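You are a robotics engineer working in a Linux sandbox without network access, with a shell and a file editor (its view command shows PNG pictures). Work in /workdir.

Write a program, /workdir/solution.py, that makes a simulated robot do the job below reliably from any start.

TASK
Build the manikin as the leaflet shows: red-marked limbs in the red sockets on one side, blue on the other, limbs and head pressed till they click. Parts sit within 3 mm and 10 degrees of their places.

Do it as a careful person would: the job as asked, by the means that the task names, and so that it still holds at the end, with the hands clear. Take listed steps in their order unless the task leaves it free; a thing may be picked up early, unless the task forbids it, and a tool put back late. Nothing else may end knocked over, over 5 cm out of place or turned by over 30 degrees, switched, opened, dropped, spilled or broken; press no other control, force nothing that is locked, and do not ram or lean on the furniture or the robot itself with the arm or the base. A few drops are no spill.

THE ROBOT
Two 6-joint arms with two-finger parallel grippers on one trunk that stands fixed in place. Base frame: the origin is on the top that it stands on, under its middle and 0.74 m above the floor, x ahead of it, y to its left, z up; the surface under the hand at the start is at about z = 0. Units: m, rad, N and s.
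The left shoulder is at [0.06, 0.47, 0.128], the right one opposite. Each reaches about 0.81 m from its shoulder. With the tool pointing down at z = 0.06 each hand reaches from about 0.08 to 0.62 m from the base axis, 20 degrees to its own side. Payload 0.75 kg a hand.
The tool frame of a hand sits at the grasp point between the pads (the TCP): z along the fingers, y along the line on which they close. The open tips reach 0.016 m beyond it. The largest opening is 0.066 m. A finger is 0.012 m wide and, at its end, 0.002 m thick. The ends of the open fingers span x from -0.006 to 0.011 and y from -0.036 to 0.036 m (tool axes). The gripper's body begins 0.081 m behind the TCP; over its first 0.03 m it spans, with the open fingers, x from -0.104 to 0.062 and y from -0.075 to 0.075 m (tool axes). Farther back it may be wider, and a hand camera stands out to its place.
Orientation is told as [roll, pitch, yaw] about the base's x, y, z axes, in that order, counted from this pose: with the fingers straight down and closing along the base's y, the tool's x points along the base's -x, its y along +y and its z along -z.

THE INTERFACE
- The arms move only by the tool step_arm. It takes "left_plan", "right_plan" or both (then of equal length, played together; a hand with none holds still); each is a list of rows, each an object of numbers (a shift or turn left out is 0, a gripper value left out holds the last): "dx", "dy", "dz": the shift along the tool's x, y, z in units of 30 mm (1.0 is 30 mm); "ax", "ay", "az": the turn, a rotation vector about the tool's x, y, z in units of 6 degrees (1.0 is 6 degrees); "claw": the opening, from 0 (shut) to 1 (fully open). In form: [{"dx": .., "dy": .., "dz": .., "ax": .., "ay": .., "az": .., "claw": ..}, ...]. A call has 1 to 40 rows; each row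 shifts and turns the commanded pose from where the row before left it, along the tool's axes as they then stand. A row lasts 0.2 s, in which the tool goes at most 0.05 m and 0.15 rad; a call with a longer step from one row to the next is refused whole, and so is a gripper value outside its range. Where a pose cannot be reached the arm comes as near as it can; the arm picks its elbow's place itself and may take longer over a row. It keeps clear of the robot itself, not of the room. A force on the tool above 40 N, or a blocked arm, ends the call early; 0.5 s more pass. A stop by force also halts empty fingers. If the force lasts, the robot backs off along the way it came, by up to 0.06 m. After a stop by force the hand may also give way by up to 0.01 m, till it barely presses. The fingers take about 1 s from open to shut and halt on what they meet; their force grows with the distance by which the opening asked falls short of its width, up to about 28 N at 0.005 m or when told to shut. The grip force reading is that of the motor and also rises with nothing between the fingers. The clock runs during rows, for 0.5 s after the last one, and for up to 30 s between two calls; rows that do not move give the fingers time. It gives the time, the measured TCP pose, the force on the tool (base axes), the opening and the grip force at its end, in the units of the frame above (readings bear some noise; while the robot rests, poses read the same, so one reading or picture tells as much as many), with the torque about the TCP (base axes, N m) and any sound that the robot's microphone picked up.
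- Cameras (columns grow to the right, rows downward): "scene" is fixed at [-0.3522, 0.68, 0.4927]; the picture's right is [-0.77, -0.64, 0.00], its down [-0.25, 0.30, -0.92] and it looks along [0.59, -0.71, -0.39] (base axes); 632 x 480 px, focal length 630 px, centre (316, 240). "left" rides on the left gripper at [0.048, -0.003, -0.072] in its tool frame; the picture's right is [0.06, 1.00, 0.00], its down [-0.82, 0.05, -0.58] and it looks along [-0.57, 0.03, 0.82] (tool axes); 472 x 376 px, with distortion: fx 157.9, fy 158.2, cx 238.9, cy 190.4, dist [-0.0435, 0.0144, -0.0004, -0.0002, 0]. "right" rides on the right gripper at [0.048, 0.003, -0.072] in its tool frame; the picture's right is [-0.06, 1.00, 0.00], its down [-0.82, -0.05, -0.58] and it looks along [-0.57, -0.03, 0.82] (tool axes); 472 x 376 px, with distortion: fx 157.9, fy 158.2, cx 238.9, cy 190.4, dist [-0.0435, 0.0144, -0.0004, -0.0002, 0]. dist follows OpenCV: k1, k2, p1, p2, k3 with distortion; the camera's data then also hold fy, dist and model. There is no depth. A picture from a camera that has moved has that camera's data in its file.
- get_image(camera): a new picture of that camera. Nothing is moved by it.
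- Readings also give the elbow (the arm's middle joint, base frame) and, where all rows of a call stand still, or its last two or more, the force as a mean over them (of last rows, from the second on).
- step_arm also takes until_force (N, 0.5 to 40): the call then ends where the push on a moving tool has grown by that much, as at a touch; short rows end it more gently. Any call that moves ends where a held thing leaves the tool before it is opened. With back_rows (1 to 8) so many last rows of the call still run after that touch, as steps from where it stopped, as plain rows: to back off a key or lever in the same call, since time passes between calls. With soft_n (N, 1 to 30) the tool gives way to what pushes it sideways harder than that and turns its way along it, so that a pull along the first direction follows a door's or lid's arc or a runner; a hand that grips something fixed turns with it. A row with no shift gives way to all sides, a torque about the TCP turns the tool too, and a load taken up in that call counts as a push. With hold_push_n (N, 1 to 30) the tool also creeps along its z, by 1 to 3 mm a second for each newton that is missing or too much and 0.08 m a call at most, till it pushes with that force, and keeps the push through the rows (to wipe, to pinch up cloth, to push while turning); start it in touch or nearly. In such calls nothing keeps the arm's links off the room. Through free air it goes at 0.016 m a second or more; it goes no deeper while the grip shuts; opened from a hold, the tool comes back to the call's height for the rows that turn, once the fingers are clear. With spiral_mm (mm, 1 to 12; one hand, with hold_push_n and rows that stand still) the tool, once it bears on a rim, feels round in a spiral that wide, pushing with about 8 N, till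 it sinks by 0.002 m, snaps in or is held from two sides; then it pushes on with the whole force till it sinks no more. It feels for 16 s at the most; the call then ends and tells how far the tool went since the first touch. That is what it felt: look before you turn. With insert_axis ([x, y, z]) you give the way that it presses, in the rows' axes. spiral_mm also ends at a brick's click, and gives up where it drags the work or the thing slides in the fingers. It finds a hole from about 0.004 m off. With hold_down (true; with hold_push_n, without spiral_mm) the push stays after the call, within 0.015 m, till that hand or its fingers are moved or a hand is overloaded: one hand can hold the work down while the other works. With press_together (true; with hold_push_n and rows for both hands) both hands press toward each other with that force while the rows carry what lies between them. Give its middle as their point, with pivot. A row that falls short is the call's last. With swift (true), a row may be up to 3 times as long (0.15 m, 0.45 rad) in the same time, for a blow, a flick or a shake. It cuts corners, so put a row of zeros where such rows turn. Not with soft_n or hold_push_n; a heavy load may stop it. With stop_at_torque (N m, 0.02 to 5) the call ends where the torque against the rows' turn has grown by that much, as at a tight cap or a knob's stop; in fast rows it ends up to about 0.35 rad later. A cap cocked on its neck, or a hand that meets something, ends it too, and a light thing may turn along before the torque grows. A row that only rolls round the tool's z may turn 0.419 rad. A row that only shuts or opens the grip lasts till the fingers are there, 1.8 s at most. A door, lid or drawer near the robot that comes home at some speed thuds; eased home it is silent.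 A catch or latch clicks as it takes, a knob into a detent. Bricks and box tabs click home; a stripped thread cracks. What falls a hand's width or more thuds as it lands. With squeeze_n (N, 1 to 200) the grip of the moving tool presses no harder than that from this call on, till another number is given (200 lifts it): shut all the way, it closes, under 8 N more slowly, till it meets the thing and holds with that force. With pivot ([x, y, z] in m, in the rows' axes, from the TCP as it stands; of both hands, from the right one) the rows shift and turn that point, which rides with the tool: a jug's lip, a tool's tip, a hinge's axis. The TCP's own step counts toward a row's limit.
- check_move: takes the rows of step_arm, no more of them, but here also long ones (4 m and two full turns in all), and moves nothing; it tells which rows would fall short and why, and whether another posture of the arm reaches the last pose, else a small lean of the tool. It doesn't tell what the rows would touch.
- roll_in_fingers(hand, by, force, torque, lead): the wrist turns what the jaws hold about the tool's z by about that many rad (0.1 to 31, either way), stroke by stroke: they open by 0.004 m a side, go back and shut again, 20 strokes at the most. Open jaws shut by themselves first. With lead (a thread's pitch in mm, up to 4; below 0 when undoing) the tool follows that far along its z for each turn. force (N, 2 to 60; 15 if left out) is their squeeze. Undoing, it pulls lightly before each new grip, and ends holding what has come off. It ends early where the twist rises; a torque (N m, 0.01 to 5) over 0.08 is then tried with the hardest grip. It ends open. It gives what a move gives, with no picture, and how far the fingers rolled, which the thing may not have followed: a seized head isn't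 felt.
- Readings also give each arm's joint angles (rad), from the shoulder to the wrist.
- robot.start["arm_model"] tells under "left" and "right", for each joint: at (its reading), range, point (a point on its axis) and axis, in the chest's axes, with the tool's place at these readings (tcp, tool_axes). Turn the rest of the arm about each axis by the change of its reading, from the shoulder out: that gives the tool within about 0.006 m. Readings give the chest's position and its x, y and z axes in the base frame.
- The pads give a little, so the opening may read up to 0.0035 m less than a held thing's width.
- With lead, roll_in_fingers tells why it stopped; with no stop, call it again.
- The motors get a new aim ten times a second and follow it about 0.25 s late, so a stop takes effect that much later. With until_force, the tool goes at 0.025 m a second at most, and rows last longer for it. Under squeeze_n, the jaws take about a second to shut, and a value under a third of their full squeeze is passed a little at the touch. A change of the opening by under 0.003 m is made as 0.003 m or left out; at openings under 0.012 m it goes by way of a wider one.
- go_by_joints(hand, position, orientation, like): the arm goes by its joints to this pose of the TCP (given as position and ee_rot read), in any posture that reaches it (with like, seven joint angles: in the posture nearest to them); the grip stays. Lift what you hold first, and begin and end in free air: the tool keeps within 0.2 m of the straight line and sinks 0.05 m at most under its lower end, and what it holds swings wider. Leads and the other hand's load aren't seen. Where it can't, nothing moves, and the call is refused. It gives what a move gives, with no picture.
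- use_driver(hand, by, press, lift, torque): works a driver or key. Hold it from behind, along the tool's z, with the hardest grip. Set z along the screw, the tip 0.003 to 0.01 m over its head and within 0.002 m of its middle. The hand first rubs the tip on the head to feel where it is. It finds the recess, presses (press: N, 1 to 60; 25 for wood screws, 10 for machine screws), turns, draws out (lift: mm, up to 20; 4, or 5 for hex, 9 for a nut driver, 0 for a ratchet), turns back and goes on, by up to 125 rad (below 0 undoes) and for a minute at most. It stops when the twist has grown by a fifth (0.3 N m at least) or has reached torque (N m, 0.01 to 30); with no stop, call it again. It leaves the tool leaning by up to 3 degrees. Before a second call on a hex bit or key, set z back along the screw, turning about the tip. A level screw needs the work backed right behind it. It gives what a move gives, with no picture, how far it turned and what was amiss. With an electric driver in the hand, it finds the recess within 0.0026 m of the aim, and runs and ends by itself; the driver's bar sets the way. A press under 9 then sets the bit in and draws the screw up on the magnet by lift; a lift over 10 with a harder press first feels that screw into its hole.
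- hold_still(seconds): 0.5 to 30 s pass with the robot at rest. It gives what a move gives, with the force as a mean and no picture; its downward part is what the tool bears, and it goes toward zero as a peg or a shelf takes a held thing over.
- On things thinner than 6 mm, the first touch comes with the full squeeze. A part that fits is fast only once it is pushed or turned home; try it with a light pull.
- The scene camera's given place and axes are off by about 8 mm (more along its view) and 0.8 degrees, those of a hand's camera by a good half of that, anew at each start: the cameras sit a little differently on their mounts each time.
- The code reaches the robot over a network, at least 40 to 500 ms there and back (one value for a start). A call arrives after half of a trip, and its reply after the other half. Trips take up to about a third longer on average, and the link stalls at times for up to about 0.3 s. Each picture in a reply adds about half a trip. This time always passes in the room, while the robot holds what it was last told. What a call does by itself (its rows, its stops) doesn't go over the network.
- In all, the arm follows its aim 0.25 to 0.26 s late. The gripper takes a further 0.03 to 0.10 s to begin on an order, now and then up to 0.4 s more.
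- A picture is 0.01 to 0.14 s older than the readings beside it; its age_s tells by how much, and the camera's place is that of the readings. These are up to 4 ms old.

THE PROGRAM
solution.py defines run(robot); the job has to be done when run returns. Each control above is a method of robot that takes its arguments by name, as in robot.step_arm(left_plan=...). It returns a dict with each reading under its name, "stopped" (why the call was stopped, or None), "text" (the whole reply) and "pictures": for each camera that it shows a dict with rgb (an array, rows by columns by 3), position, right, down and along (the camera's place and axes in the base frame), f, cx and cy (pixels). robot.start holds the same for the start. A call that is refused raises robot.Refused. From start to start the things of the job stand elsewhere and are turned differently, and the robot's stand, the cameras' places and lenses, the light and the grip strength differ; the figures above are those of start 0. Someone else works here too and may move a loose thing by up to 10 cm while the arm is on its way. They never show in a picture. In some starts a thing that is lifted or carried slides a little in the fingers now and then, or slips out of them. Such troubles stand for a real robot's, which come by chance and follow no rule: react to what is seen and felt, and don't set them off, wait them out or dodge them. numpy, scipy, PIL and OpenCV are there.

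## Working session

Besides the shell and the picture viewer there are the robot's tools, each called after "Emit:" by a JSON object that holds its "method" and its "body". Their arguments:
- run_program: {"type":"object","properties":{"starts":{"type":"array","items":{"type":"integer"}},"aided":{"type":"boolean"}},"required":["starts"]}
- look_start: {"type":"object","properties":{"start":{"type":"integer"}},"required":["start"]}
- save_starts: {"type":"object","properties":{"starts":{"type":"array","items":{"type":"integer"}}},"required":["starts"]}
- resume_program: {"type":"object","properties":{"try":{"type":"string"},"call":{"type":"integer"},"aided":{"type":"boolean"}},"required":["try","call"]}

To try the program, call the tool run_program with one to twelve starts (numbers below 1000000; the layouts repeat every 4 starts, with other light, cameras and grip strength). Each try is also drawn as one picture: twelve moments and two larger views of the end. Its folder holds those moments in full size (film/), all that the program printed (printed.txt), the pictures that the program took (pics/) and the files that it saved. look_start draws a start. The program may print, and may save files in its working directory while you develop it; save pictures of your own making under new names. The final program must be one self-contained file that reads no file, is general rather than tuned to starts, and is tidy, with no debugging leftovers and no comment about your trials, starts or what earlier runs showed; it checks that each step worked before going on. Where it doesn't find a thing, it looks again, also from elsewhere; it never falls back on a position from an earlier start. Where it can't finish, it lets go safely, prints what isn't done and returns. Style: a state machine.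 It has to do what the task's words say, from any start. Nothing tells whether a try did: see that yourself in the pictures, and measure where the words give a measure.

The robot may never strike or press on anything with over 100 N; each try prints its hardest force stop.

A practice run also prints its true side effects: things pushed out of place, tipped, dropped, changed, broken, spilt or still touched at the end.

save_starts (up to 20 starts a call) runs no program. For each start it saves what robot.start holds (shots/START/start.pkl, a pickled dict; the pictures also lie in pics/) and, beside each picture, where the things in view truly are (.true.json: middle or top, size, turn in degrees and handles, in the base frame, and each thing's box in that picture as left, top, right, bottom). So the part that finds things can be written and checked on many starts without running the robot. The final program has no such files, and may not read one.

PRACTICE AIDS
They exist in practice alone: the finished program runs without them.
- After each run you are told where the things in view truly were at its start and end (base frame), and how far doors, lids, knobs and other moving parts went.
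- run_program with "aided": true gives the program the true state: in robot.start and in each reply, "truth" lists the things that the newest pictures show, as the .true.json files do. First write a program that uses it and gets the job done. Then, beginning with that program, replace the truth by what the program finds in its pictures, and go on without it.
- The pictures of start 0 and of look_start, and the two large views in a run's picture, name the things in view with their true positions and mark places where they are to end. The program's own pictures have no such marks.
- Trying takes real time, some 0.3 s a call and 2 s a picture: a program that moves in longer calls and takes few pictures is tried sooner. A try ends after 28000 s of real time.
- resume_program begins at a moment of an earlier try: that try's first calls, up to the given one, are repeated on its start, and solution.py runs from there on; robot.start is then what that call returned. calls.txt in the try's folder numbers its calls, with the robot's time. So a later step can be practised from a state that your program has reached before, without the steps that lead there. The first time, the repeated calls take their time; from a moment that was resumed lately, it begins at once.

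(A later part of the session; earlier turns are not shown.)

```bash
cd /workdir && cat src/10_geometry.py src/15_shapes.py src/17_models.py
```

```text
from collections import namedtuple
from copy import copy
from functools import lru_cache
from itertools import islice, product

import cv2
import numpy as np
from scipy import ndimage, sparse
from scipy.spatial import ConvexHull, cKDTree
from scipy.spatial.transform import Rotation

SIDES = ("left", "right")
DEG = np.pi / 180
UP = np.array([0.0, 0.0, 1.0])
TOOL_DOWN = np.diag([-1.0, 1.0, -1.0])


class Trouble(Exception):
    """A step that did not work."""


# ---------------------------------------------------------------- geometry

def rot(vector):
    return cv2.Rodrigues(np.asarray(vector, float))[0]


def rotvec(matrix):
    return Rotation.from_matrix(matrix).as_rotvec()


def pose(position=(0, 0, 0), rotation=np.eye(3)):
    T = np.eye(4)
    T[:3, :3], T[:3, 3] = rotation, position
    return T


def flat_pose(x, y, z, yaw):
    return pose((x, y, z), rot(UP * yaw))


def inv(T):
    return np.linalg.inv(T)


def apply(T, points):
    return np.asarray(points) @ T[:3, :3].T + T[:3, 3]


def nudged(T, step):
    """T shifted by step[:3] and turned in its place by step[3:], in the outer frame."""
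    return pose(T[:3, 3] + step[:3], rot(step[3:]) @ T[:3, :3])


def shifted(T, shift):
    return pose(T[:3, 3] + shift, T[:3, :3])


def gap(A, B):
    """The step that nudges B onto A."""
    return np.r_[A[:3, 3] - B[:3, 3], rotvec(A[:3, :3] @ B[:3, :3].T)]


def between(A, B, share):
    return nudged(A, share * gap(B, A))


def norm(vectors):
    return np.linalg.norm(vectors, axis=-1)


def unit(vectors):
    vectors = np.asarray(vectors, float)
    return vectors / np.maximum(norm(vectors), 1e-12)[..., None]


def wrap(angle):
    return (angle + np.pi) % (2 * np.pi) - np.pi


def bearing(vector):
    return np.arctan2(vector[1], vector[0])


def tilt_of(T):
    return np.arccos(np.clip(T[2, 2], -1, 1))


def aim(heading, tilt, roll=0.0):
    """Tool axes with the fingers swung from straight down towards a heading."""
    return Rotation.from_euler("xyz", [roll, -tilt, heading]).as_matrix() @ TOOL_DOWN


def axes_matrix(axes):
    u, _, vt = np.linalg.svd(np.array(axes, float).T)
    return u @ vt


class Chain:
    """Kinematics of one arm, in the base frame."""

    def __init__(self, start, side):
        model = start["arm_model"][side]
        chest = pose(np.round(start["chest position"], 3), axes_matrix(start["chest axes"]))
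        self.used = [i for i, axis in enumerate(model["axis"]) if any(axis)]
        at, axis, point, limits = (np.array(model[key])[self.used]
                                   for key in ("at", "axis", "point", "range"))
        self.at, self.limits = at, limits
        self.axes, self.points = unit(axis) @ chest[:3, :3].T, apply(chest, point)
        self.tool = chest @ pose(model["tcp"], axes_matrix(model["tool_axes"]))
        self.upright = self.forward(np.zeros(6))

    def changed(self, zeros, motion):
        """The chain with these angles added to all readings, and moved as a whole."""
        chain = copy(self)
        chain.at, chain.tool = self.at - zeros, motion @ self.tool
        chain.axes, chain.points = self.axes @ motion[:3, :3].T, apply(motion, self.points)
        return chain

    def forward(self, q):
        """The tool's pose, and a point on each joint's axis with that axis."""
        R, t = np.eye(3), np.zeros(3)
        points, axes = np.empty((6, 3)), np.empty((6, 3))
        for i in range(6):
            points[i], axes[i] = R @ self.points[i] + t, R @ self.axes[i]
            R = R @ rot(self.axes[i] * (q[i] - self.at[i]))
            t = points[i] - R @ self.points[i]
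        return pose(t, R) @ self.tool, points, axes

    def jacobian(self, q):
        T, points, axes = self.forward(q)
        return T, np.vstack([np.cross(axes, T[:3, 3] - points).T, axes.T])

    def solve(self, target, q):
        """Joint angles near q that reach the target, or None."""
        for _ in range(30):
            T, J = self.jacobian(q)
            error = gap(target, T)
            if np.abs(error).max() < 2e-5:
                return q
            step = np.linalg.solve(J.T @ J + 1e-5 * np.eye(6), J.T @ error)
            q = q + step * min(1.0, 0.4 / np.abs(step).max())
        return None

    def refined(self, q, tool):
        """The joint readings, made to agree with the finer reading of the tool's pose."""
        exact = self.solve(tool, q)
        return q if exact is None else exact

    def postures(self, target):
        """Roughly the joint angles that reach the target with the elbow up, for both ways of the wrist."""
        tool, points, axes = self.upright
        wrist = target[:3, 3] - norm(tool[:3, 3] - points[4]) * target[:3, 2] - points[1]
        upper, fore, span = norm(points[2] - points[1]), norm(points[4] - points[2]), norm(wrist)
        if not 0.1 < span < upper + fore:
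            return []
        lean = np.arctan2(norm(wrist[:2]), wrist[2])
        upper_lean = lean - np.arccos((upper ** 2 + span ** 2 - fore ** 2) / (2 * upper * span))
        fore_lean = lean + np.arccos((fore ** 2 + span ** 2 - upper ** 2) / (2 * fore * span))
        shoulder = upper_lean - np.arctan2(*(points[2] - points[1])[[0, 2]])
        R = (rot(UP * bearing(wrist)) @ rot((0, fore_lean, 0))).T @ target[:3, :3]
        roll, bend, spin = bearing(R[:, 2]), np.arccos(np.clip(R[2, 2], -1, 1)), np.arctan2(R[2, 1], -R[2, 0])
        signs = np.sign(axes.sum(1))
        return [wrap(signs * (bearing(wrist), shoulder, fore_lean - shoulder, roll + flip, bend * np.cos(flip), spin + flip))
                for flip in (0, np.pi)]


# ---------------------------------------------------------------- convex solids

class Solid:
    """A convex body of one material."""

    def __init__(self, vertices, material):
        self.vertices, self.material = np.asarray(vertices, float), material
        hull = ConvexHull(self.vertices)
        self.facets, self.volume = hull.equations, hull.volume
        self.planes = self.facets[np.unique(self.facets.round(6), axis=0, return_index=True)[1]]
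        this, corner = np.nonzero(hull.neighbors > np.arange(len(self.facets))[:, None])
        self.edge_facets = np.c_[this, hull.neighbors[this, corner]]
        self.edges = np.c_[hull.simplices[this, (corner + 1) % 3], hull.simplices[this, (corner + 2) % 3]]
        self.middle = (self.vertices.min(0) + self.vertices.max(0)) / 2
        self.radius = norm(self.vertices - self.middle).max()

    def distance(self, points):
        """A lower bound of the distance of each point; below zero inside."""
        return (points @ self.planes[:, :3].T + self.planes[:, 3]).max(-1)

    def outline(self, eye, spacing):
        """Points on the outline seen from the eye, an angle of spacing apart, with outward normals."""
        front = (self.facets[:, :3] @ eye + self.facets[:, 3] > 0)[self.edge_facets]
        ends = self.edges[front[:, 0] != front[:, 1]]
        a, b = self.vertices[ends[:, 0]], self.vertices[ends[:, 1]]
        normals = np.cross(unit(a - eye), unit(b - eye))
        spans = norm(normals) / spacing
        normals = unit(normals) * np.sign((normals * (a - self.vertices.mean(0))).sum(1))[:, None]
        total = np.cumsum(spans)
        marks = np.arange(0.5, spans.sum())
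        k = np.searchsorted(total, marks)
        share = ((total[k] - marks) / spans[k])[:, None]
        return a[k] + share * (b[k] - a[k]), normals[k]

    def entry(self, eye, directions):
        """How far each unit ray from the eye runs till it enters; infinite if it misses."""
        out = np.full(len(directions), np.inf)
        near = np.flatnonzero(norm(np.cross(directions, self.middle - eye)) < self.radius)
        if len(near):
            slope = directions[near] @ self.planes[:, :3].T + 1e-12
            run = -(self.planes[:, :3] @ eye + self.planes[:, 3]) / slope
            enter, leave = np.where(slope < 0, run, 0).max(1), np.where(slope > 0, run, np.inf).min(1)
            out[near] = np.where(enter < leave, enter, np.inf)
        return out

    @lru_cache(200)
    def surface(self, spacing):
        """Points that cover the surface."""
        a, b = self.vertices[self.edges[:, 0]], self.vertices[self.edges[:, 1]]
        shares = np.linspace(0, 1, int(norm(b - a).max() / spacing) + 2)[:, None, None]
        axes = [np.arange(low, high + spacing, spacing) for low, high in zip(self.vertices.min(0), self.vertices.max(0))]
        grid = np.stack(np.meshgrid(*axes), -1).reshape(-1, 3)
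        heights = grid @ self.planes[:, :3].T + self.planes[:, 3]
        depth = heights.max(1)
        skin = (grid - depth[:, None] * self.planes[heights.argmax(1), :3])[(depth <= 0) & (depth > -spacing)]
        points = np.vstack([(a + shares * (b - a)).reshape(-1, 3), skin])
        return points[np.unique(np.round(points / spacing), axis=0, return_index=True)[1]]


def loft(rings, at=(0, 0, 0), sides=24):
    """Vertices of a stack of ellipses, each given as (z, radius) or (z, x radius, y radius)."""
    turn = np.arange(sides) * 2 * np.pi / sides
    return np.vstack([np.c_[ring[1] * np.cos(turn), ring[-1] * np.sin(turn), np.full(sides, ring[0])]
                      for ring in rings]) + at


def block(slices, at=(0, 0, 0)):
    """Vertices of a stack of rectangles, each given as (z, half length in x, half length in y)."""
    return np.array([(i * x, j * y, z) for z, x, y in slices for i in (-1, 1) for j in (-1, 1)], float) + at


def ball(centre, radius):
    return loft([(radius * np.sin(a), radius * np.cos(a)) for a in np.linspace(-80, 80, 9) * DEG], centre, 18)


def barrel(start, end, rings):
    """Vertices of a loft along the line from start to end; a ring's z is its share of that line."""
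    line = np.subtract(end, start)
    z = unit(line)
    x = unit(np.cross([0, 1, 0], z))
    body = loft([(ring[0] * norm(line), *ring[1:]) for ring in rings], sides=18)
    return body @ np.array([x, np.cross(z, x), z]) + start


# ---------------------------------------------------------------- the shapes of the job, in millimetres
# A part's frame has x towards the manikin's blue side, y towards its back and z up.

def solids(*pieces):
    return [Solid(np.asarray(vertices) / 1000, material) for vertices, material in pieces]


def patch(x, y, z, half_x, half_y):
    return block([(z - 0.1, half_x, half_y), (z + 0.1, half_x, half_y)], (x, y, 0))


def disc(x, y, z, *radii):
    return loft([(z - 0.1, *radii), (z + 0.1, *radii)], (x, y, 0), 18)


def cuboid(x, y, z):
    return [(a, b, c) for a in x for b in y for c in z]


def peg(half_x, half_y, length):
    return block([(0, half_x, half_y), (1 - length, half_x, half_y), (-length, half_x - 1, half_y - 1)])


def foot():
    turns = np.linspace(0, np.pi / 2, 4)
    return [(side * (8.5 - radius + (radius - inset) * np.cos(a)), y + way * (radius - inset) * np.sin(a), z)
            for y, way, radius in ((-13.2, -1, 6.8), (8.4, 1, 5.6)) for side in (-1, 1) for a in turns
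            for z, inset in ((0, 1.2), (1.2, 0), (7.5, 0), (8.7, 1.2))]


def leg_shape(ankle, knee, hip, colour):
    return solids((peg(5.1, 9, 12), "wood"), (foot(), "wood"),
                  (ball(ankle, 6.6), "wood"), (ball(knee, 8.5), "wood"), (ball(hip, 10.9), "wood"),
                  (barrel(ankle, knee, [(0.06, 6), (0.35, 8.5), (0.68, 10.1), (0.92, 8.5)]), "wood"),
                  (barrel(knee, hip, [(0.08, 8.6), (0.35, 10.9), (0.68, 12.7), (0.88, 10.8)]), "wood"),
                  (disc(0, -11.1, 8.8, 4.4), colour))


def arm_shape(shoulder, elbow, wrist, tip, colour):
    return solids((peg(3.3, 3.9, 14.5), "peg"), (loft([(0, 6.9), (4.8, 6.9)], sides=18), colour),
                  (ball(shoulder, 9.5), "wood"), (ball(elbow, 6.4), "wood"), (ball(wrist, 5), "wood"),
                  (barrel(shoulder, elbow, [(0.15, 7.1), (0.38, 8.1), (0.65, 7.3), (0.93, 5.9)]), "wood"),
                  (barrel(elbow, wrist, [(0.07, 5.9), (0.3, 7.3), (0.62, 6.4), (0.94, 4.6)]), "wood"),
                  (barrel(wrist, tip, [(0.1, 4.1), (0.45, 6.9), (1, 3.2)]), "wood"))


def holder_shape(post):
    return solids((block([(0, 75, 35), (20, 75, 35)]), "holder"),
                  (block([(20, 8.8, 11.9), (105, 8.8, 11.9)], (post, 0, 0)), "holder"))


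SHAPES = {
    "stand": solids((loft([(0, 69.9), (16.5, 69.9), (19.5, 66.9)], sides=48), "base"),
                    (loft([(19.5, 3.2), (154, 3.2)], sides=12), "metal"),
                    (loft([(154, 5.7), (160, 5.7)], sides=18), "metal"),
                    (block([(160, 2.5, 2.5), (295, 2.5, 2.5), (297, 1.2, 1.2)]), "metal"),
                    (patch(-19.4, -4.5, 19.5, 4.8, 8.8), "hole"), (patch(34.1, -12.6, 19.5, 4.8, 8.8), "hole"),
                    (disc(-18.8, -37.7, 19.5, 5), "red"), (disc(33.8, -45.9, 19.5, 5), "blue")),
    "leaflet": solids((cuboid((-210, 210), (-97, 97), [0]) + cuboid((-210, 210), (50, 60), [265]), "paper")),
    "red holder": holder_shape(-40),
    "blue holder": holder_shape(40),
    "red leg": leg_shape((0, 5.9, 14.6), (0.4, 2.9, 72.1), (0.7, 3.5, 127.9), "red"),
    "blue leg": leg_shape((-0.1, 6.2, 15.3), (-4.3, -6.4, 74.5), (-15.7, 12.9, 128.4), "blue"),
    "pelvis": solids((loft([(0, 28.1, 18), (4.5, 32.3, 20.2), (17.6, 31, 19.4), (32, 23.8, 14.8)]), "wood"),
                     (patch(0, 0, 32, 2.5, 2.5), "hole")),
    "waist": solids((loft([(0, 12.8), (4.7, 16.6), (9, 17.3), (13.3, 16.6), (18, 12.8)]), "wood"),
                    (disc(0, 0, 18, 3.3), "hole")),
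    "chest": solids((loft([(0, 24.5, 12.2), (16, 33.8, 17.2), (30.5, 40.1, 20.6), (43, 43.4, 21.5)]), "wood"),
                    (loft([(43, 20.8, 20.7), (50, 21, 19.6), (55, 18.1, 16.7), (58, 9.1, 9.8)]), "wood"),
                    (disc(-33.1, 0, 43, 8.8, 11), "red"), (disc(33.1, 0, 43, 8.8, 11), "blue"), (patch(0, 0, 58, 2.5, 2.5), "hole"),
                    (patch(-33.1, 0, 43, 3.3, 4.4), "hole"), (patch(33.1, 0, 43, 3.3, 4.4), "hole")),
    "neck": solids((loft([(0, 8.3), (2.7, 9.9), (12.3, 10.1), (15, 8.8)]), "wood"), (disc(0, 0, 15, 3.3), "hole")),
    "head": solids((loft([(0, 9.6), (4, 12.5), (9, 14.4), (15, 15.7), (22, 16.2), (28, 15.3), (33, 13.4), (37.3, 9.5), (40, 2.6)]),
                    "wood")),
    "red arm": arm_shape((-2, -0.8, 9.8), (-50.3, -0.3, 30.8), (-60.9, 0.1, 76.7), (-58.6, -0.4, 103.5), "red"),
    "blue arm": arm_shape((8.5, -1.7, 9.6), (52.7, 1.1, -17), (48.9, -10.1, -63.5), (46.2, -17.3, -88.8), "blue"),
}

# The hand in its tool frame; a finger as it stands when shut, on the side of +y.
FINGER = solids((cuboid((-0.5, 10), (0.5, 2.5), [16]) + cuboid((-20, 21), (5.5, 22), [-41]), "robot"),
                (cuboid((-20, 21), (5.5, 22), [-41]) + cuboid((-27, 32), (7, 25), (-52, -62))
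                 + cuboid((-20, 23), (7, 25), [-81]), "robot"))
PALM = solids((cuboid((-22, 26), (-75, 75), (-105, -80)), "robot"),
              (cuboid((-38, 31), (-28, 28), (-165, -90)), "robot"),
              (cuboid((-106, -38), (-22, 22), (-140, -84)), "robot"))
HAND_CAMERA = solids((cuboid((26, 62), (-12, 12), (-92, -68)), "robot"))
TRUNK = solids((loft([(0, 48), (55, 48), (110, 38)]), "robot"),
               (barrel((0, 0, 80), (-260, 0, 700), [(0, 24), (1, 24)]), "robot"))


class Thing:
    """Solids that move as one, and where they are believed to be."""

    def __init__(self, name, shape, where=pose(), spacing=0.004):
        self.name, self.solids, self.pose, self.spacing = name, shape, where, spacing

    @property
    def corners(self):
        return np.vstack([solid.vertices for solid in self.solids])

    @property
    def middle(self):
        return (self.corners.min(0) + self.corners.max(0)) / 2

    @property
    def radius(self):
        return norm(self.corners - self.middle).max()

    def at(self, where):
        return Thing(self.name, self.solids, where, self.spacing)

    def distance(self, points):
        local = apply(inv(self.pose), points)
        return np.min([solid.distance(local) for solid in self.solids], 0)

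    def skin(self):
        """Points all over it, in its own frame."""
        return np.vstack([solid.surface(self.spacing) for solid in self.solids])


def joined(thing, others):
    """The thing with the others as parts of it."""
    parts = [Solid(apply(inv(thing.pose) @ other.pose, solid.vertices), solid.material) for other in others for solid in other.solids]
    return Thing(thing.name, thing.solids + parts, thing.pose)


def finger_poses(opening):
    return [pose((0, sign * opening / 2, 0), np.diag([1, sign, 1])) for sign in (1, -1)]


def hand_things(tool, opening):
    return [Thing("finger", FINGER, tool @ T, 0.008) for T in finger_poses(opening)] + [Thing("palm", PALM, tool, 0.012)]
```

```bash
cd /workdir && cat src/20_camera.py src/25_fit.py
```

```text
# ---------------------------------------------------------------- pictures and calibration

# How far a rig may be from what is told: each joint's zero, the camera on its mount, and the arm's foot on the table.
RIG_SPREAD = np.r_[[2 * DEG] * 6, [0.005] * 3, [0.6 * DEG] * 3, [0.002] * 3, [0.25 * DEG] * 3]


class Rig:
    """An arm with its camera: what the readings say, and how the truth differs from that."""

    def __init__(self, start, side):
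        self.side = side
        self.chain = Chain(start, side)
        self.told_mount = inv(self.chain.tool) @ told_pose(start["pictures"][side])
        self.limits = self.chain.limits + (0.06, -0.06)
        self.limits[2, 0] = 0.45        # the elbow stays bent
        self.cast = np.zeros(2)         # the tint of the light and the camera
        self.correct(np.zeros_like(RIG_SPREAD))

    def correct(self, errors):
        self.errors = errors
        self.mount = nudged(self.told_mount, errors[6:12])
        self.motion = nudged(pose(self.chain.points[1]), errors[12:]) @ pose(-self.chain.points[1])
        self.true = self.chain.changed(errors[:6], self.motion)

    def tool(self, q):
        return self.true.forward(q)[0]

    def solve(self, target, near):
        """The joint readings at which the tool truly is at the target, or None; no joint goes farther past a limit."""
        q = self.true.solve(target, near)
        return q if q is not None and self.excess(q) <= self.excess(near) else None

    def excess(self, q):
        return np.abs(q - np.clip(q, *self.limits.T)).max()

    def postures(self, target):
        return [q for q in (q - self.errors[:6] for q in self.chain.postures(inv(self.motion) @ target)) if not self.excess(q)]

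    def camera_jacobian(self, q):
        """How the camera's pose changes with the errors."""
        T, points, axes = self.true.forward(q)
        eye, R = (T @ self.mount)[:3, 3], T[:3, :3]
        J = np.zeros((6, len(self.errors)))
        J[:3, :6], J[3:, :6] = np.cross(axes, eye - points).T, axes.T
        J[:3, 6:9], J[3:, 9:12] = R, R
        J[:, 12:], J[:3, 15:] = np.eye(6), np.cross(np.eye(3), eye - self.chain.points[1]).T
        return J


def told_pose(picture):
    return pose(picture["position"], axes_matrix([picture[k] for k in ("right", "down", "along")]))


class View:
    """One picture of a hand camera."""

    def __init__(self, picture, rig, q, opening):
        self.rig, self.opening = rig, opening
        self.rgb = np.asarray(picture["rgb"], np.uint8)
        self.size = np.array(self.rgb.shape[1::-1])
        self.focal = np.array([picture["f"], picture.get("fy", picture["f"])])
        self.centre = np.array([picture["cx"], picture["cy"]]) - 0.5
        self.dist = np.array(picture.get("dist", np.zeros(5)), float)
        self.q = rig.chain.refined(q, told_pose(picture) @ inv(rig.told_mount))
        red, green, blue = np.moveaxis(self.rgb.astype(np.float32), -1, 0)
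        self.colour = np.dstack([(red + green + blue) / 3, 1.5 * (red - green), green - blue])
        self.maps, self.other_arm = {}, []
        self.tools = {}     # where each hand was
        self.then = {}      # for things in a hand, what takes them back to where they were
        self.place()

    def place(self):
        self.tool = self.rig.tool(self.q)
        self.pose = self.tool @ self.rig.mount
        self.fingers = hand_things(self.tool, self.opening)[:2]

    def pixels(self, points):
        """Pixel places of points given in the camera's frame."""
        depth = np.maximum(points[..., 2], 0.2 * norm(points[..., :2]) + 1e-6)
        x, y = points[..., 0] / depth, points[..., 1] / depth
        k1, k2, p1, p2, k3 = self.dist
        r = x * x + y * y
        s = np.minimum(r, 4.0)
        radial = 1 + s * (k1 + s * (k2 + s * k3))
        return np.stack([x * radial + 2 * p1 * x * y + p2 * (r + 2 * x * x),
                         y * radial + 2 * p2 * x * y + p1 * (r + 2 * y * y)], -1) * self.focal + self.centre

    def project(self, points):
        return self.pixels(apply(inv(self.pose), points))

    def contains(self, points, margin=5):
        local = apply(inv(self.pose), points)
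        pixels = self.pixels(local)
        return (local[..., 2] > 0.01) & (pixels > margin).all(-1) & (pixels < self.size - 1 - margin).all(-1)

    def rays(self, pixels):
        """Directions of pixels in the camera's frame."""
        flat = ((np.asarray(pixels, float) - self.centre) / self.focal).reshape(-1, 1, 2)
        flat = cv2.undistortPoints(flat, np.eye(3), self.dist)[:, 0]
        return unit(np.c_[flat, np.ones(len(flat))])


def finger_outlines(view):
    """The outlines of the hand's own fingers in its picture."""
    to_camera = inv(view.rig.mount)
    return [cv2.convexHull(view.pixels(apply(to_camera @ T, solid.surface(0.008))).astype(np.float32))[:, 0]
            for T in finger_poses(view.opening) for solid in FINGER]


def find_features(view):
    mask = np.full(view.rgb.shape[:2], 255, np.uint8)
    for corners in finger_outlines(view):
        cv2.fillConvexPoly(mask, np.round(corners).astype(np.int32), 0)
    mask = cv2.erode(mask, np.ones((17, 17), np.uint8))
    sift = cv2.SIFT_create(1200, contrastThreshold=0.012, enable_precise_upscale=True)
    points, looks = sift.detectAndCompute(cv2.cvtColor(view.rgb, cv2.COLOR_RGB2GRAY), mask)
    if len(points) < 10:
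        return None
    pixels = np.array([point.pt for point in points])
    return pixels, view.rays(pixels), np.sqrt(looks / looks.sum(1, keepdims=True))


def match_features(first, second, baseline, slack):
    """Index pairs of features that look alike and whose rays, given in the base frame, miss each other by less than an angle."""
    (rays, looks), (other_rays, other_looks) = first, second
    planes = unit(np.cross(baseline, rays))
    meeting = (np.abs(planes @ other_rays.T) < slack) & (other_rays @ baseline < (rays @ baseline)[:, None] + slack)
    likeness = np.where(meeting, looks @ other_looks.T, 0.7)
    best = likeness.argmax(1)
    top = -np.partition(-likeness, 1, axis=1)[:, :2]
    mutual = likeness.argmax(0)[best] == np.arange(len(best))
    i = np.flatnonzero(mutual & (1 - top[:, 0] < 0.5 * (1 - top[:, 1])))
    return zip(i, best[i])


def feature_tracks(views, features, slack):
    """Sightings of points that show in several views: view index, point index, pixel, ray."""
    parent = {}

    def root(key):
        while parent.setdefault(key, key) != key:
            key = parent[key]
        return key

    turned = [(rays @ view.pose[:3, :3].T, looks) for view, (_, rays, looks) in zip(views, features)]
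    for i, view in enumerate(views):
        for j, other in enumerate(views[:i]):
            if view.pose[:3, 2] @ other.pose[:3, 2] > 0.2:
                for a, b in match_features(turned[i], turned[j], unit((other.pose - view.pose)[:3, 3]), slack):
                    parent[root((i, a))] = root((j, b))
    groups = {}
    for key in list(parent):
        groups.setdefault(root(key), []).append(key)
    tracks = [g for g in groups.values() if 3 <= len(g) == len({i for i, _ in g})]
    return [np.array(column) for column in zip(*[
        (i, n, features[i][0][k], features[i][1][k]) for n, track in enumerate(tracks) for i, k in track])]


def calibrate(views, rigs):
    """Finds the rigs' errors from features that show in several views; tells whether enough of them agree."""
    found = [(view, features) for view, features in zip(views, map(find_features, views)) if features]
    views, features, count = [view for view, _ in found], [features for _, features in found], 0
    for slack, scales in ((0.2, (16, 8, 4, 2, 1, 0.5)), (0.015, (1, 0.5, 0.4))):
        sightings = feature_tracks(views, features, slack)
        count = adjust(views, rigs, sightings, scales) if sightings else 0
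    for rig in rigs:
        if count > 400:
            rig.cast = measure_cast([view for view in views if view.rig is rig])
        else:
            rig.correct(np.zeros_like(RIG_SPREAD))
    return count > 400


def adjust(views, rigs, sightings, scales):
    """Bundle adjustment, forgiving misses of ever fewer pixels; gives the number of sightings that fit."""
    seen_by, point, pixels, rays = sightings
    cameras = np.array([view.pose for view in views])
    n_views, n_points, n_seen = len(views), point.max() + 1, len(point)
    first = np.unique(point, return_index=True)[1]
    anchors = cameras[seen_by[first], :3, 3]
    directions = np.einsum("nij,nj->ni", cameras[seen_by[first], :3, :3], rays[first])
    groups = [np.flatnonzero(seen_by == i) for i in range(n_views)]

    def misses(offsets):
        local = np.einsum("nji,nj->ni", cameras[seen_by, :3, :3], offsets)
        out = np.empty((n_seen, 2))
        for view, group in zip(views, groups):
            out[group] = view.pixels(local[group]) - pixels[group]
        return out

    def offsets_at(nearness):
        return directions[point] + nearness[point, None] * (anchors[point] - cameras[seen_by, :3, 3])

    trials = np.array([0.1, 0.3, 0.6, 1, 1.5, 2, 3, 4, 6, 8])
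    costs = [np.bincount(point, np.minimum(norm(misses(offsets_at(np.full(n_points, t)))), 40)) for t in trials]
    nearness = trials[np.argmin(costs, 0)]

    size = len(RIG_SPREAD)
    n_free = 6 * n_views + size * len(rigs)
    wobble = np.r_[[0.0003] * 3, [0.06 * DEG] * 3]
    spread = np.tile(RIG_SPREAD, len(rigs))
    lines = np.arange(2 * n_seen).reshape(-1, 2, 1)

    def blocks(values, index, width):
        places = index[:, None, None] * values.shape[2] + np.arange(values.shape[2])
        line, place = np.broadcast_arrays(lines, places)
        return sparse.csr_matrix((values.ravel(), (line.ravel(), place.ravel())), (2 * n_seen, width))

    for scale in np.repeat(scales, 4):
        offsets = offsets_at(nearness)
        miss = misses(offsets)
        weight = (norm(miss) < 5 * scale) / np.sqrt(1 + (norm(miss) / scale) ** 2) / 0.4
        slope = np.stack([misses(offsets + 1e-6 * e) - miss for e in np.eye(3)], -1) * 1e6 * weight[:, None, None]
        across = unit(np.cross(directions, [0.3, 0.2, 1.0]))
        across = np.stack([across, np.cross(directions, across)], -1)
        baseline = anchors[point] - cameras[seen_by, :3, 3]
        A = blocks(np.concatenate([-slope * nearness[point, None, None], np.cross(slope, offsets[:, None])], -1),
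                   seen_by, n_free)
        B = blocks(slope @ np.concatenate([across[point], baseline[..., None]], -1), point, 3 * n_points)
        residual = (miss * weight[:, None]).ravel()
        D = (B.T @ B + sparse.diags(np.tile([9, 9, 0.25], n_points))).tobsr((3, 3))
        D.data = np.linalg.inv(D.data)
        AB = A.T @ B
        H = (A.T @ A - AB @ D @ AB.T).toarray()
        g = A.T @ residual - AB @ (D @ (B.T @ residual))

        ties, slack = np.zeros((6 * n_views, n_free)), np.zeros(6 * n_views)
        for i, view in enumerate(views):
            rows, at = slice(6 * i, 6 * i + 6), 6 * n_views + size * rigs.index(view.rig)
            ties[rows, rows] = np.diag(1 / wobble)
            ties[rows, at:at + size] = -view.rig.camera_jacobian(view.q) / wobble[:, None]
            slack[rows] = gap(cameras[i], view.pose) / wobble
        H += ties.T @ ties + np.diag(np.r_[np.zeros(6 * n_views), spread ** -2])
        g += ties.T @ slack + np.r_[np.zeros(6 * n_views), np.concatenate([r.errors for r in rigs]) / spread ** 2]

        step = -np.linalg.solve(H, g)
        moves = -(D @ (B.T @ residual + AB.T @ step)).reshape(-1, 3)
        directions = directions + np.einsum("nij,nj->ni", across, moves[:, :2])
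        nearness = np.clip(nearness + moves[:, 2], -0.1, 15)
        for rig, change in zip(rigs, step[6 * n_views:].reshape(-1, size)):
            rig.correct(rig.errors + change)
        for i, view in enumerate(views):
            cameras[i] = nudged(cameras[i], step[6 * i:6 * i + 6])
            view.place()
    return int((norm(misses(offsets_at(nearness))) < 1).sum())


# ---------------------------------------------------------------- fitting shapes to pictures

# Colour of each material as log(red / green) and log(green / blue), then the spread of each.
COLOURS = {"wood": (0.14, 0.27, 0.11, 0.15), "peg": (0.14, 0.27, 0.11, 0.15), "holder": (0.27, 0.34, 0.15, 0.18),
           "base": (0.29, 0.21, 0.15, 0.14), "metal": (0.01, 0.05, 0.1, 0.1), "paper": (0.08, 0.14, 0.09, 0.12)}
TABLE_COLOUR = (-0.10, 0.15)
VIEW_SPREAD = np.r_[[0.0007] * 3, [0.12 * DEG] * 3]       # how well a camera's pose is known
Fit = namedtuple("Fit", "pose score count")
FITS = 0.15     # the share of an outline that lies on edges if the thing is there


def spread_of(shift, height, lean, turn):
    """A pose's uncertainty, from millimetres sideways and up, and degrees of lean and turn."""
    return np.r_[np.array([shift, shift, height]) / 1000, np.array([lean, lean, turn]) * DEG]


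def tints(view):
    """For each pixel its red value, and its log(red / green) and log(green / blue) without the camera's cast."""
    rgb = cv2.GaussianBlur(view.rgb.astype(np.float32), (0, 0), 0.6)
    return rgb[..., 0], *np.moveaxis(-np.diff(np.log(rgb + 10)) - view.rig.cast.astype(np.float32), -1, 0)


def likeness(view, material):
    """For each pixel, from 0 to 1, how much it looks like the material."""
    if material not in view.maps:
        red, a, b = tints(view)
        if material in COLOURS:
            a0, b0, sa, sb = COLOURS[material]
            rich = np.clip(np.minimum((330 - red) / 200, red / 60), 0.3, 1)       # colours pale in glare and in the dark
            like = np.exp(-0.25 * ((((a - rich * a0) / sa) ** 2 + ((b - rich * b0) / sb) ** 2) / (0.3 + 0.7 * rich) ** 2) ** 2)
        else:
            like = {"red": 2.5 * (a - b - 0.1), "blue": 0.4 - 2 * (a + b), "hole": 0.9 * (4.9 - np.log(red + 10)),
                    "table": (a < -0.04) & (b > 0.04) & (red > 35)}[material]
        view.maps[material] = np.clip(like, 0, 1).astype(np.float32)
    return view.maps[material]


def sample(image, pixels):
    pixels = np.asarray(pixels, np.float32)
    return cv2.remap(image, pixels[..., 0], pixels[..., 1], cv2.INTER_LINEAR, borderMode=cv2.BORDER_REPLICATE)


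def visible_outline(view, thing, scene, spacing=2.5):
    """The outline that should show in the view: points and normals in the thing's frame, and solid numbers."""
    pixel = 1 / view.focal[0]
    eye = apply(inv(thing.pose), view.pose[:3, 3])
    pieces = [solid.outline(eye, spacing * pixel) for solid in thing.solids]
    points, normals = (np.vstack(column) for column in zip(*pieces))
    index = np.concatenate([np.full(len(piece[0]), i) for i, piece in enumerate(pieces)])
    keep = view.contains(apply(thing.pose, points)) & (thing.distance(apply(thing.pose, points)) > -0.0004)
    points, normals, index = points[keep], normals[keep], index[keep]
    materials = np.array([solid.material for solid in thing.solids])[index]
    depth, rays = norm(points - eye), unit(points - eye)
    keep = np.ones(len(points), bool)
    for other in scene + view.fingers + view.other_arm:
        T = inv(other.pose) @ thing.pose
        origin = apply(T, eye)
        beside, within = (unit(rays + k * pixel * normals) @ T[:3, :3].T for k in (1.5, -1.5))
        for i, solid in enumerate(other.solids):
            live = keep & ~((index == i) & (other is thing))
            run = solid.entry(origin, beside[live])
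            hidden = np.where(materials[live] == solid.material, np.isfinite(run), run < depth[live] - 0.004)
            keep[live] = ~hidden & (solid.entry(origin, within[live]) > depth[live] - 0.004)
    return points[keep], normals[keep], index[keep]


def find_edges(view, points, normals, materials, reach):
    """Edges along the normal of each outline point: its pixel and normal, their offsets and merits."""
    pixels = view.project(points)
    local = view.project(points + 1e-4 * np.cross(normals, unit(points - view.pose[:3, 3]))) - pixels
    along = unit(local)
    across = along[:, ::-1] * (1, -1)
    across *= np.sign(((view.project(points + 1e-4 * normals) - pixels) * across).sum(1))[:, None]
    steps = np.arange(-reach - 2, reach + 2.1, 0.5)
    line = pixels[:, None] + steps[:, None] * across[:, None]
    strips = [sample(view.colour, line + k * along[:, None]) for k in (-1, 0, 1)]
    colour = sum(strips) / 3
    slope = norm(colour[:, 2:] - colour[:, :-2]) / (colour[:, 1:-1, 0] + 25)
    skew = (norm(strips[2] - strips[0]) / (colour[..., 0] + 25))[:, 4:-4]
    like = np.empty(line.shape[:2], np.float32)
    for material in set(materials):
        like[materials == material] = sample(likeness(view, material), line[materials == material])
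    before, here, after = slope[:, 2:-4], slope[:, 3:-3], slope[:, 4:-2]
    inside, outside = np.maximum(like[:, :-8], like[:, 2:-6]), like[:, 8:]
    merit = ((here >= before) & (here > after)) * here / (here + 0.08) * np.clip(inside - 0.7 * outside, 0, 1)
    merit /= 1 + (1.5 * skew / (here + 1e-6)) ** 2
    merit *= 0.6 / (merit.max(1, keepdims=True) + 0.1)      # a faint edge counts if it has no rival
    offsets = steps[4:-4] + 0.25 * np.clip((after - before) / np.maximum(2 * here - before - after, 1e-6), -1, 1)
    return pixels, across, offsets, merit


def pick_edges(offsets, merit, moved, width):
    """The likeliest edge of each line once the outline has moved: its distance and weight."""
    distance = offsets - moved[:, None]
    vote = merit * np.exp(-0.5 * (distance / width) ** 2)
    rows, best = np.arange(len(vote)), vote.argmax(1)
    return distance[rows, best], vote[rows, best]


def outline_lines(view, thing, scene, reach):
    """For the thing's outline in a view: how each point moves with the thing, and the edges across it."""
    points, normals, index = visible_outline(view, thing, scene)
    if len(points) < 4:
        return None
    points, normals = apply(thing.pose, points), normals @ thing.pose[:3, :3].T
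    materials = np.array([solid.material for solid in thing.solids])[index]
    pixels, across, offsets, merit = find_edges(view, points, normals, materials, reach)
    slope = np.stack([((view.project(points + 1e-6 * e) - pixels) * across).sum(1) * 1e6 for e in np.eye(3)], 1)
    return points, slope, offsets, merit


def fit(guesses, views, scene, widths=(3, 1.5, 1, 0.8), focus=None):
    """Lays the outlines of things on their edges, while each view may give a little.

    A guess is a thing, the spread of its pose, and the point (in its frame) about which it may turn.
    The outline near the focus counts most.
    Gives for each its new pose, the share of its outline that lies on edges, and that outline's number of points.
    """
    things, views = [guess[0].at(guess[0].pose) for guess in guesses], [copy(view) for view in views]
    spread = np.concatenate([guess[1] for guess in guesses] + [VIEW_SPREAD] * len(views))
    drift = np.zeros(len(spread))
    for turn, width in enumerate(widths):
        reach, columns = int(3 * width + 7) if turn == 0 else 6, []
        pivots = [apply(thing.pose, guess[2]) for thing, guess in zip(things, guesses)]
        for i, (k, view) in product(range(len(things)), enumerate(views, len(things))):
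            shown = [thing.at(view.then.get(thing.name, pose()) @ thing.pose) for thing in things]
            lines = outline_lines(view, shown[i], scene + shown, reach)
            if lines:
                points, slope = lines[:2]
                J = np.zeros((len(points), len(spread)))
                J[:, 6 * i:6 * i + 6] = np.c_[slope, np.cross(points - pivots[i], slope)]
                J[:, 6 * k:6 * k + 6] = -np.c_[slope, np.cross(points - view.pose[:3, 3], slope)]
                stress = np.ones(len(J)) if focus is None else 0.5 + 3 * np.exp(-(norm(points - focus) / 0.016) ** 2)
                columns.append((J, *lines[2:], stress, np.full(len(J), i)))
        if not columns:
            return [Fit(guess[0].pose, 0.0, 0) for guess in guesses]
        J, offsets, merit, stress, owner = (np.concatenate(column) for column in zip(*columns))
        step = np.zeros(len(spread))
        if turn == 0:
            for i in set(owner):
                own = slice(6 * i, 6 * i + 6)
                step[own] = best_guess(J[owner == i, own], merit[owner == i], spread[own], reach)
            width = width / 1.5
        for _ in range(5):
            distance, weight = pick_edges(offsets, merit, J @ step, width)
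            weight = weight * stress
            step = step + np.linalg.solve((J.T * weight) @ J + np.diag(spread ** -2.0),
                                          J.T @ (weight * distance) - (drift + step) / spread ** 2)
        drift += step
        for body, pivot, change in zip(things + views, pivots + [view.pose[:3, 3] for view in views], step.reshape(-1, 6)):
            body.pose = nudged(pose(pivot), change) @ pose(-pivot) @ body.pose
    votes = pick_edges(offsets, merit, J @ step, 1.0)[1]
    return [Fit(thing.pose, votes[owner == i].sum() / (np.sum(owner == i) + 5), np.sum(owner == i)) for i, thing in enumerate(things)]


def search(guess, views, scene, wide):
    """Fits one thing from many first poses within a wide spread, and gives the best fit."""
    thing, spread, pivot = guess
    pivot, fits = pose(apply(thing.pose, pivot)), []
    for step in [np.zeros(6)] + [sign * 1.3 * axis for axis in np.diag(wide)[wide > spread] for sign in (1, -1)]:
        start = thing.at(nudged(pivot, step) @ inv(pivot) @ thing.pose)
        fits.append(fit([(start, *guess[1:])], views, scene, (3, 2, 1))[0])
    return max(fits, key=lambda found: found.score - 0.004 * np.sum((gap(found.pose @ inv(thing.pose) @ pivot, pivot) / wide) ** 2))


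def best_guess(J, merit, spread, reach):
    """Of many random steps within the spread, the one that puts most of the outline near edges."""
    some = slice(None, None, max(1, len(J) // 400))
    steps = np.random.default_rng(0).normal(size=(1500, 6)) * np.linspace(0, 1.3, 1500)[:, None]
    places = np.arange(merit.shape[1])
    votes = (merit[some, :, None] * np.exp(-0.5 * ((places[:, None] - places) / 3) ** 2)).max(1)
    columns = np.round(2 * ((steps * spread) @ J[some].T + reach)).astype(int) + 1
    gains = np.pad(votes, ((0, 0), (1, 1)))[np.arange(len(votes)), np.clip(columns, 0, len(places) + 1)].mean(1)
    return steps[np.argmax(gains - 0.002 * (steps ** 2).sum(1))] * spread
```

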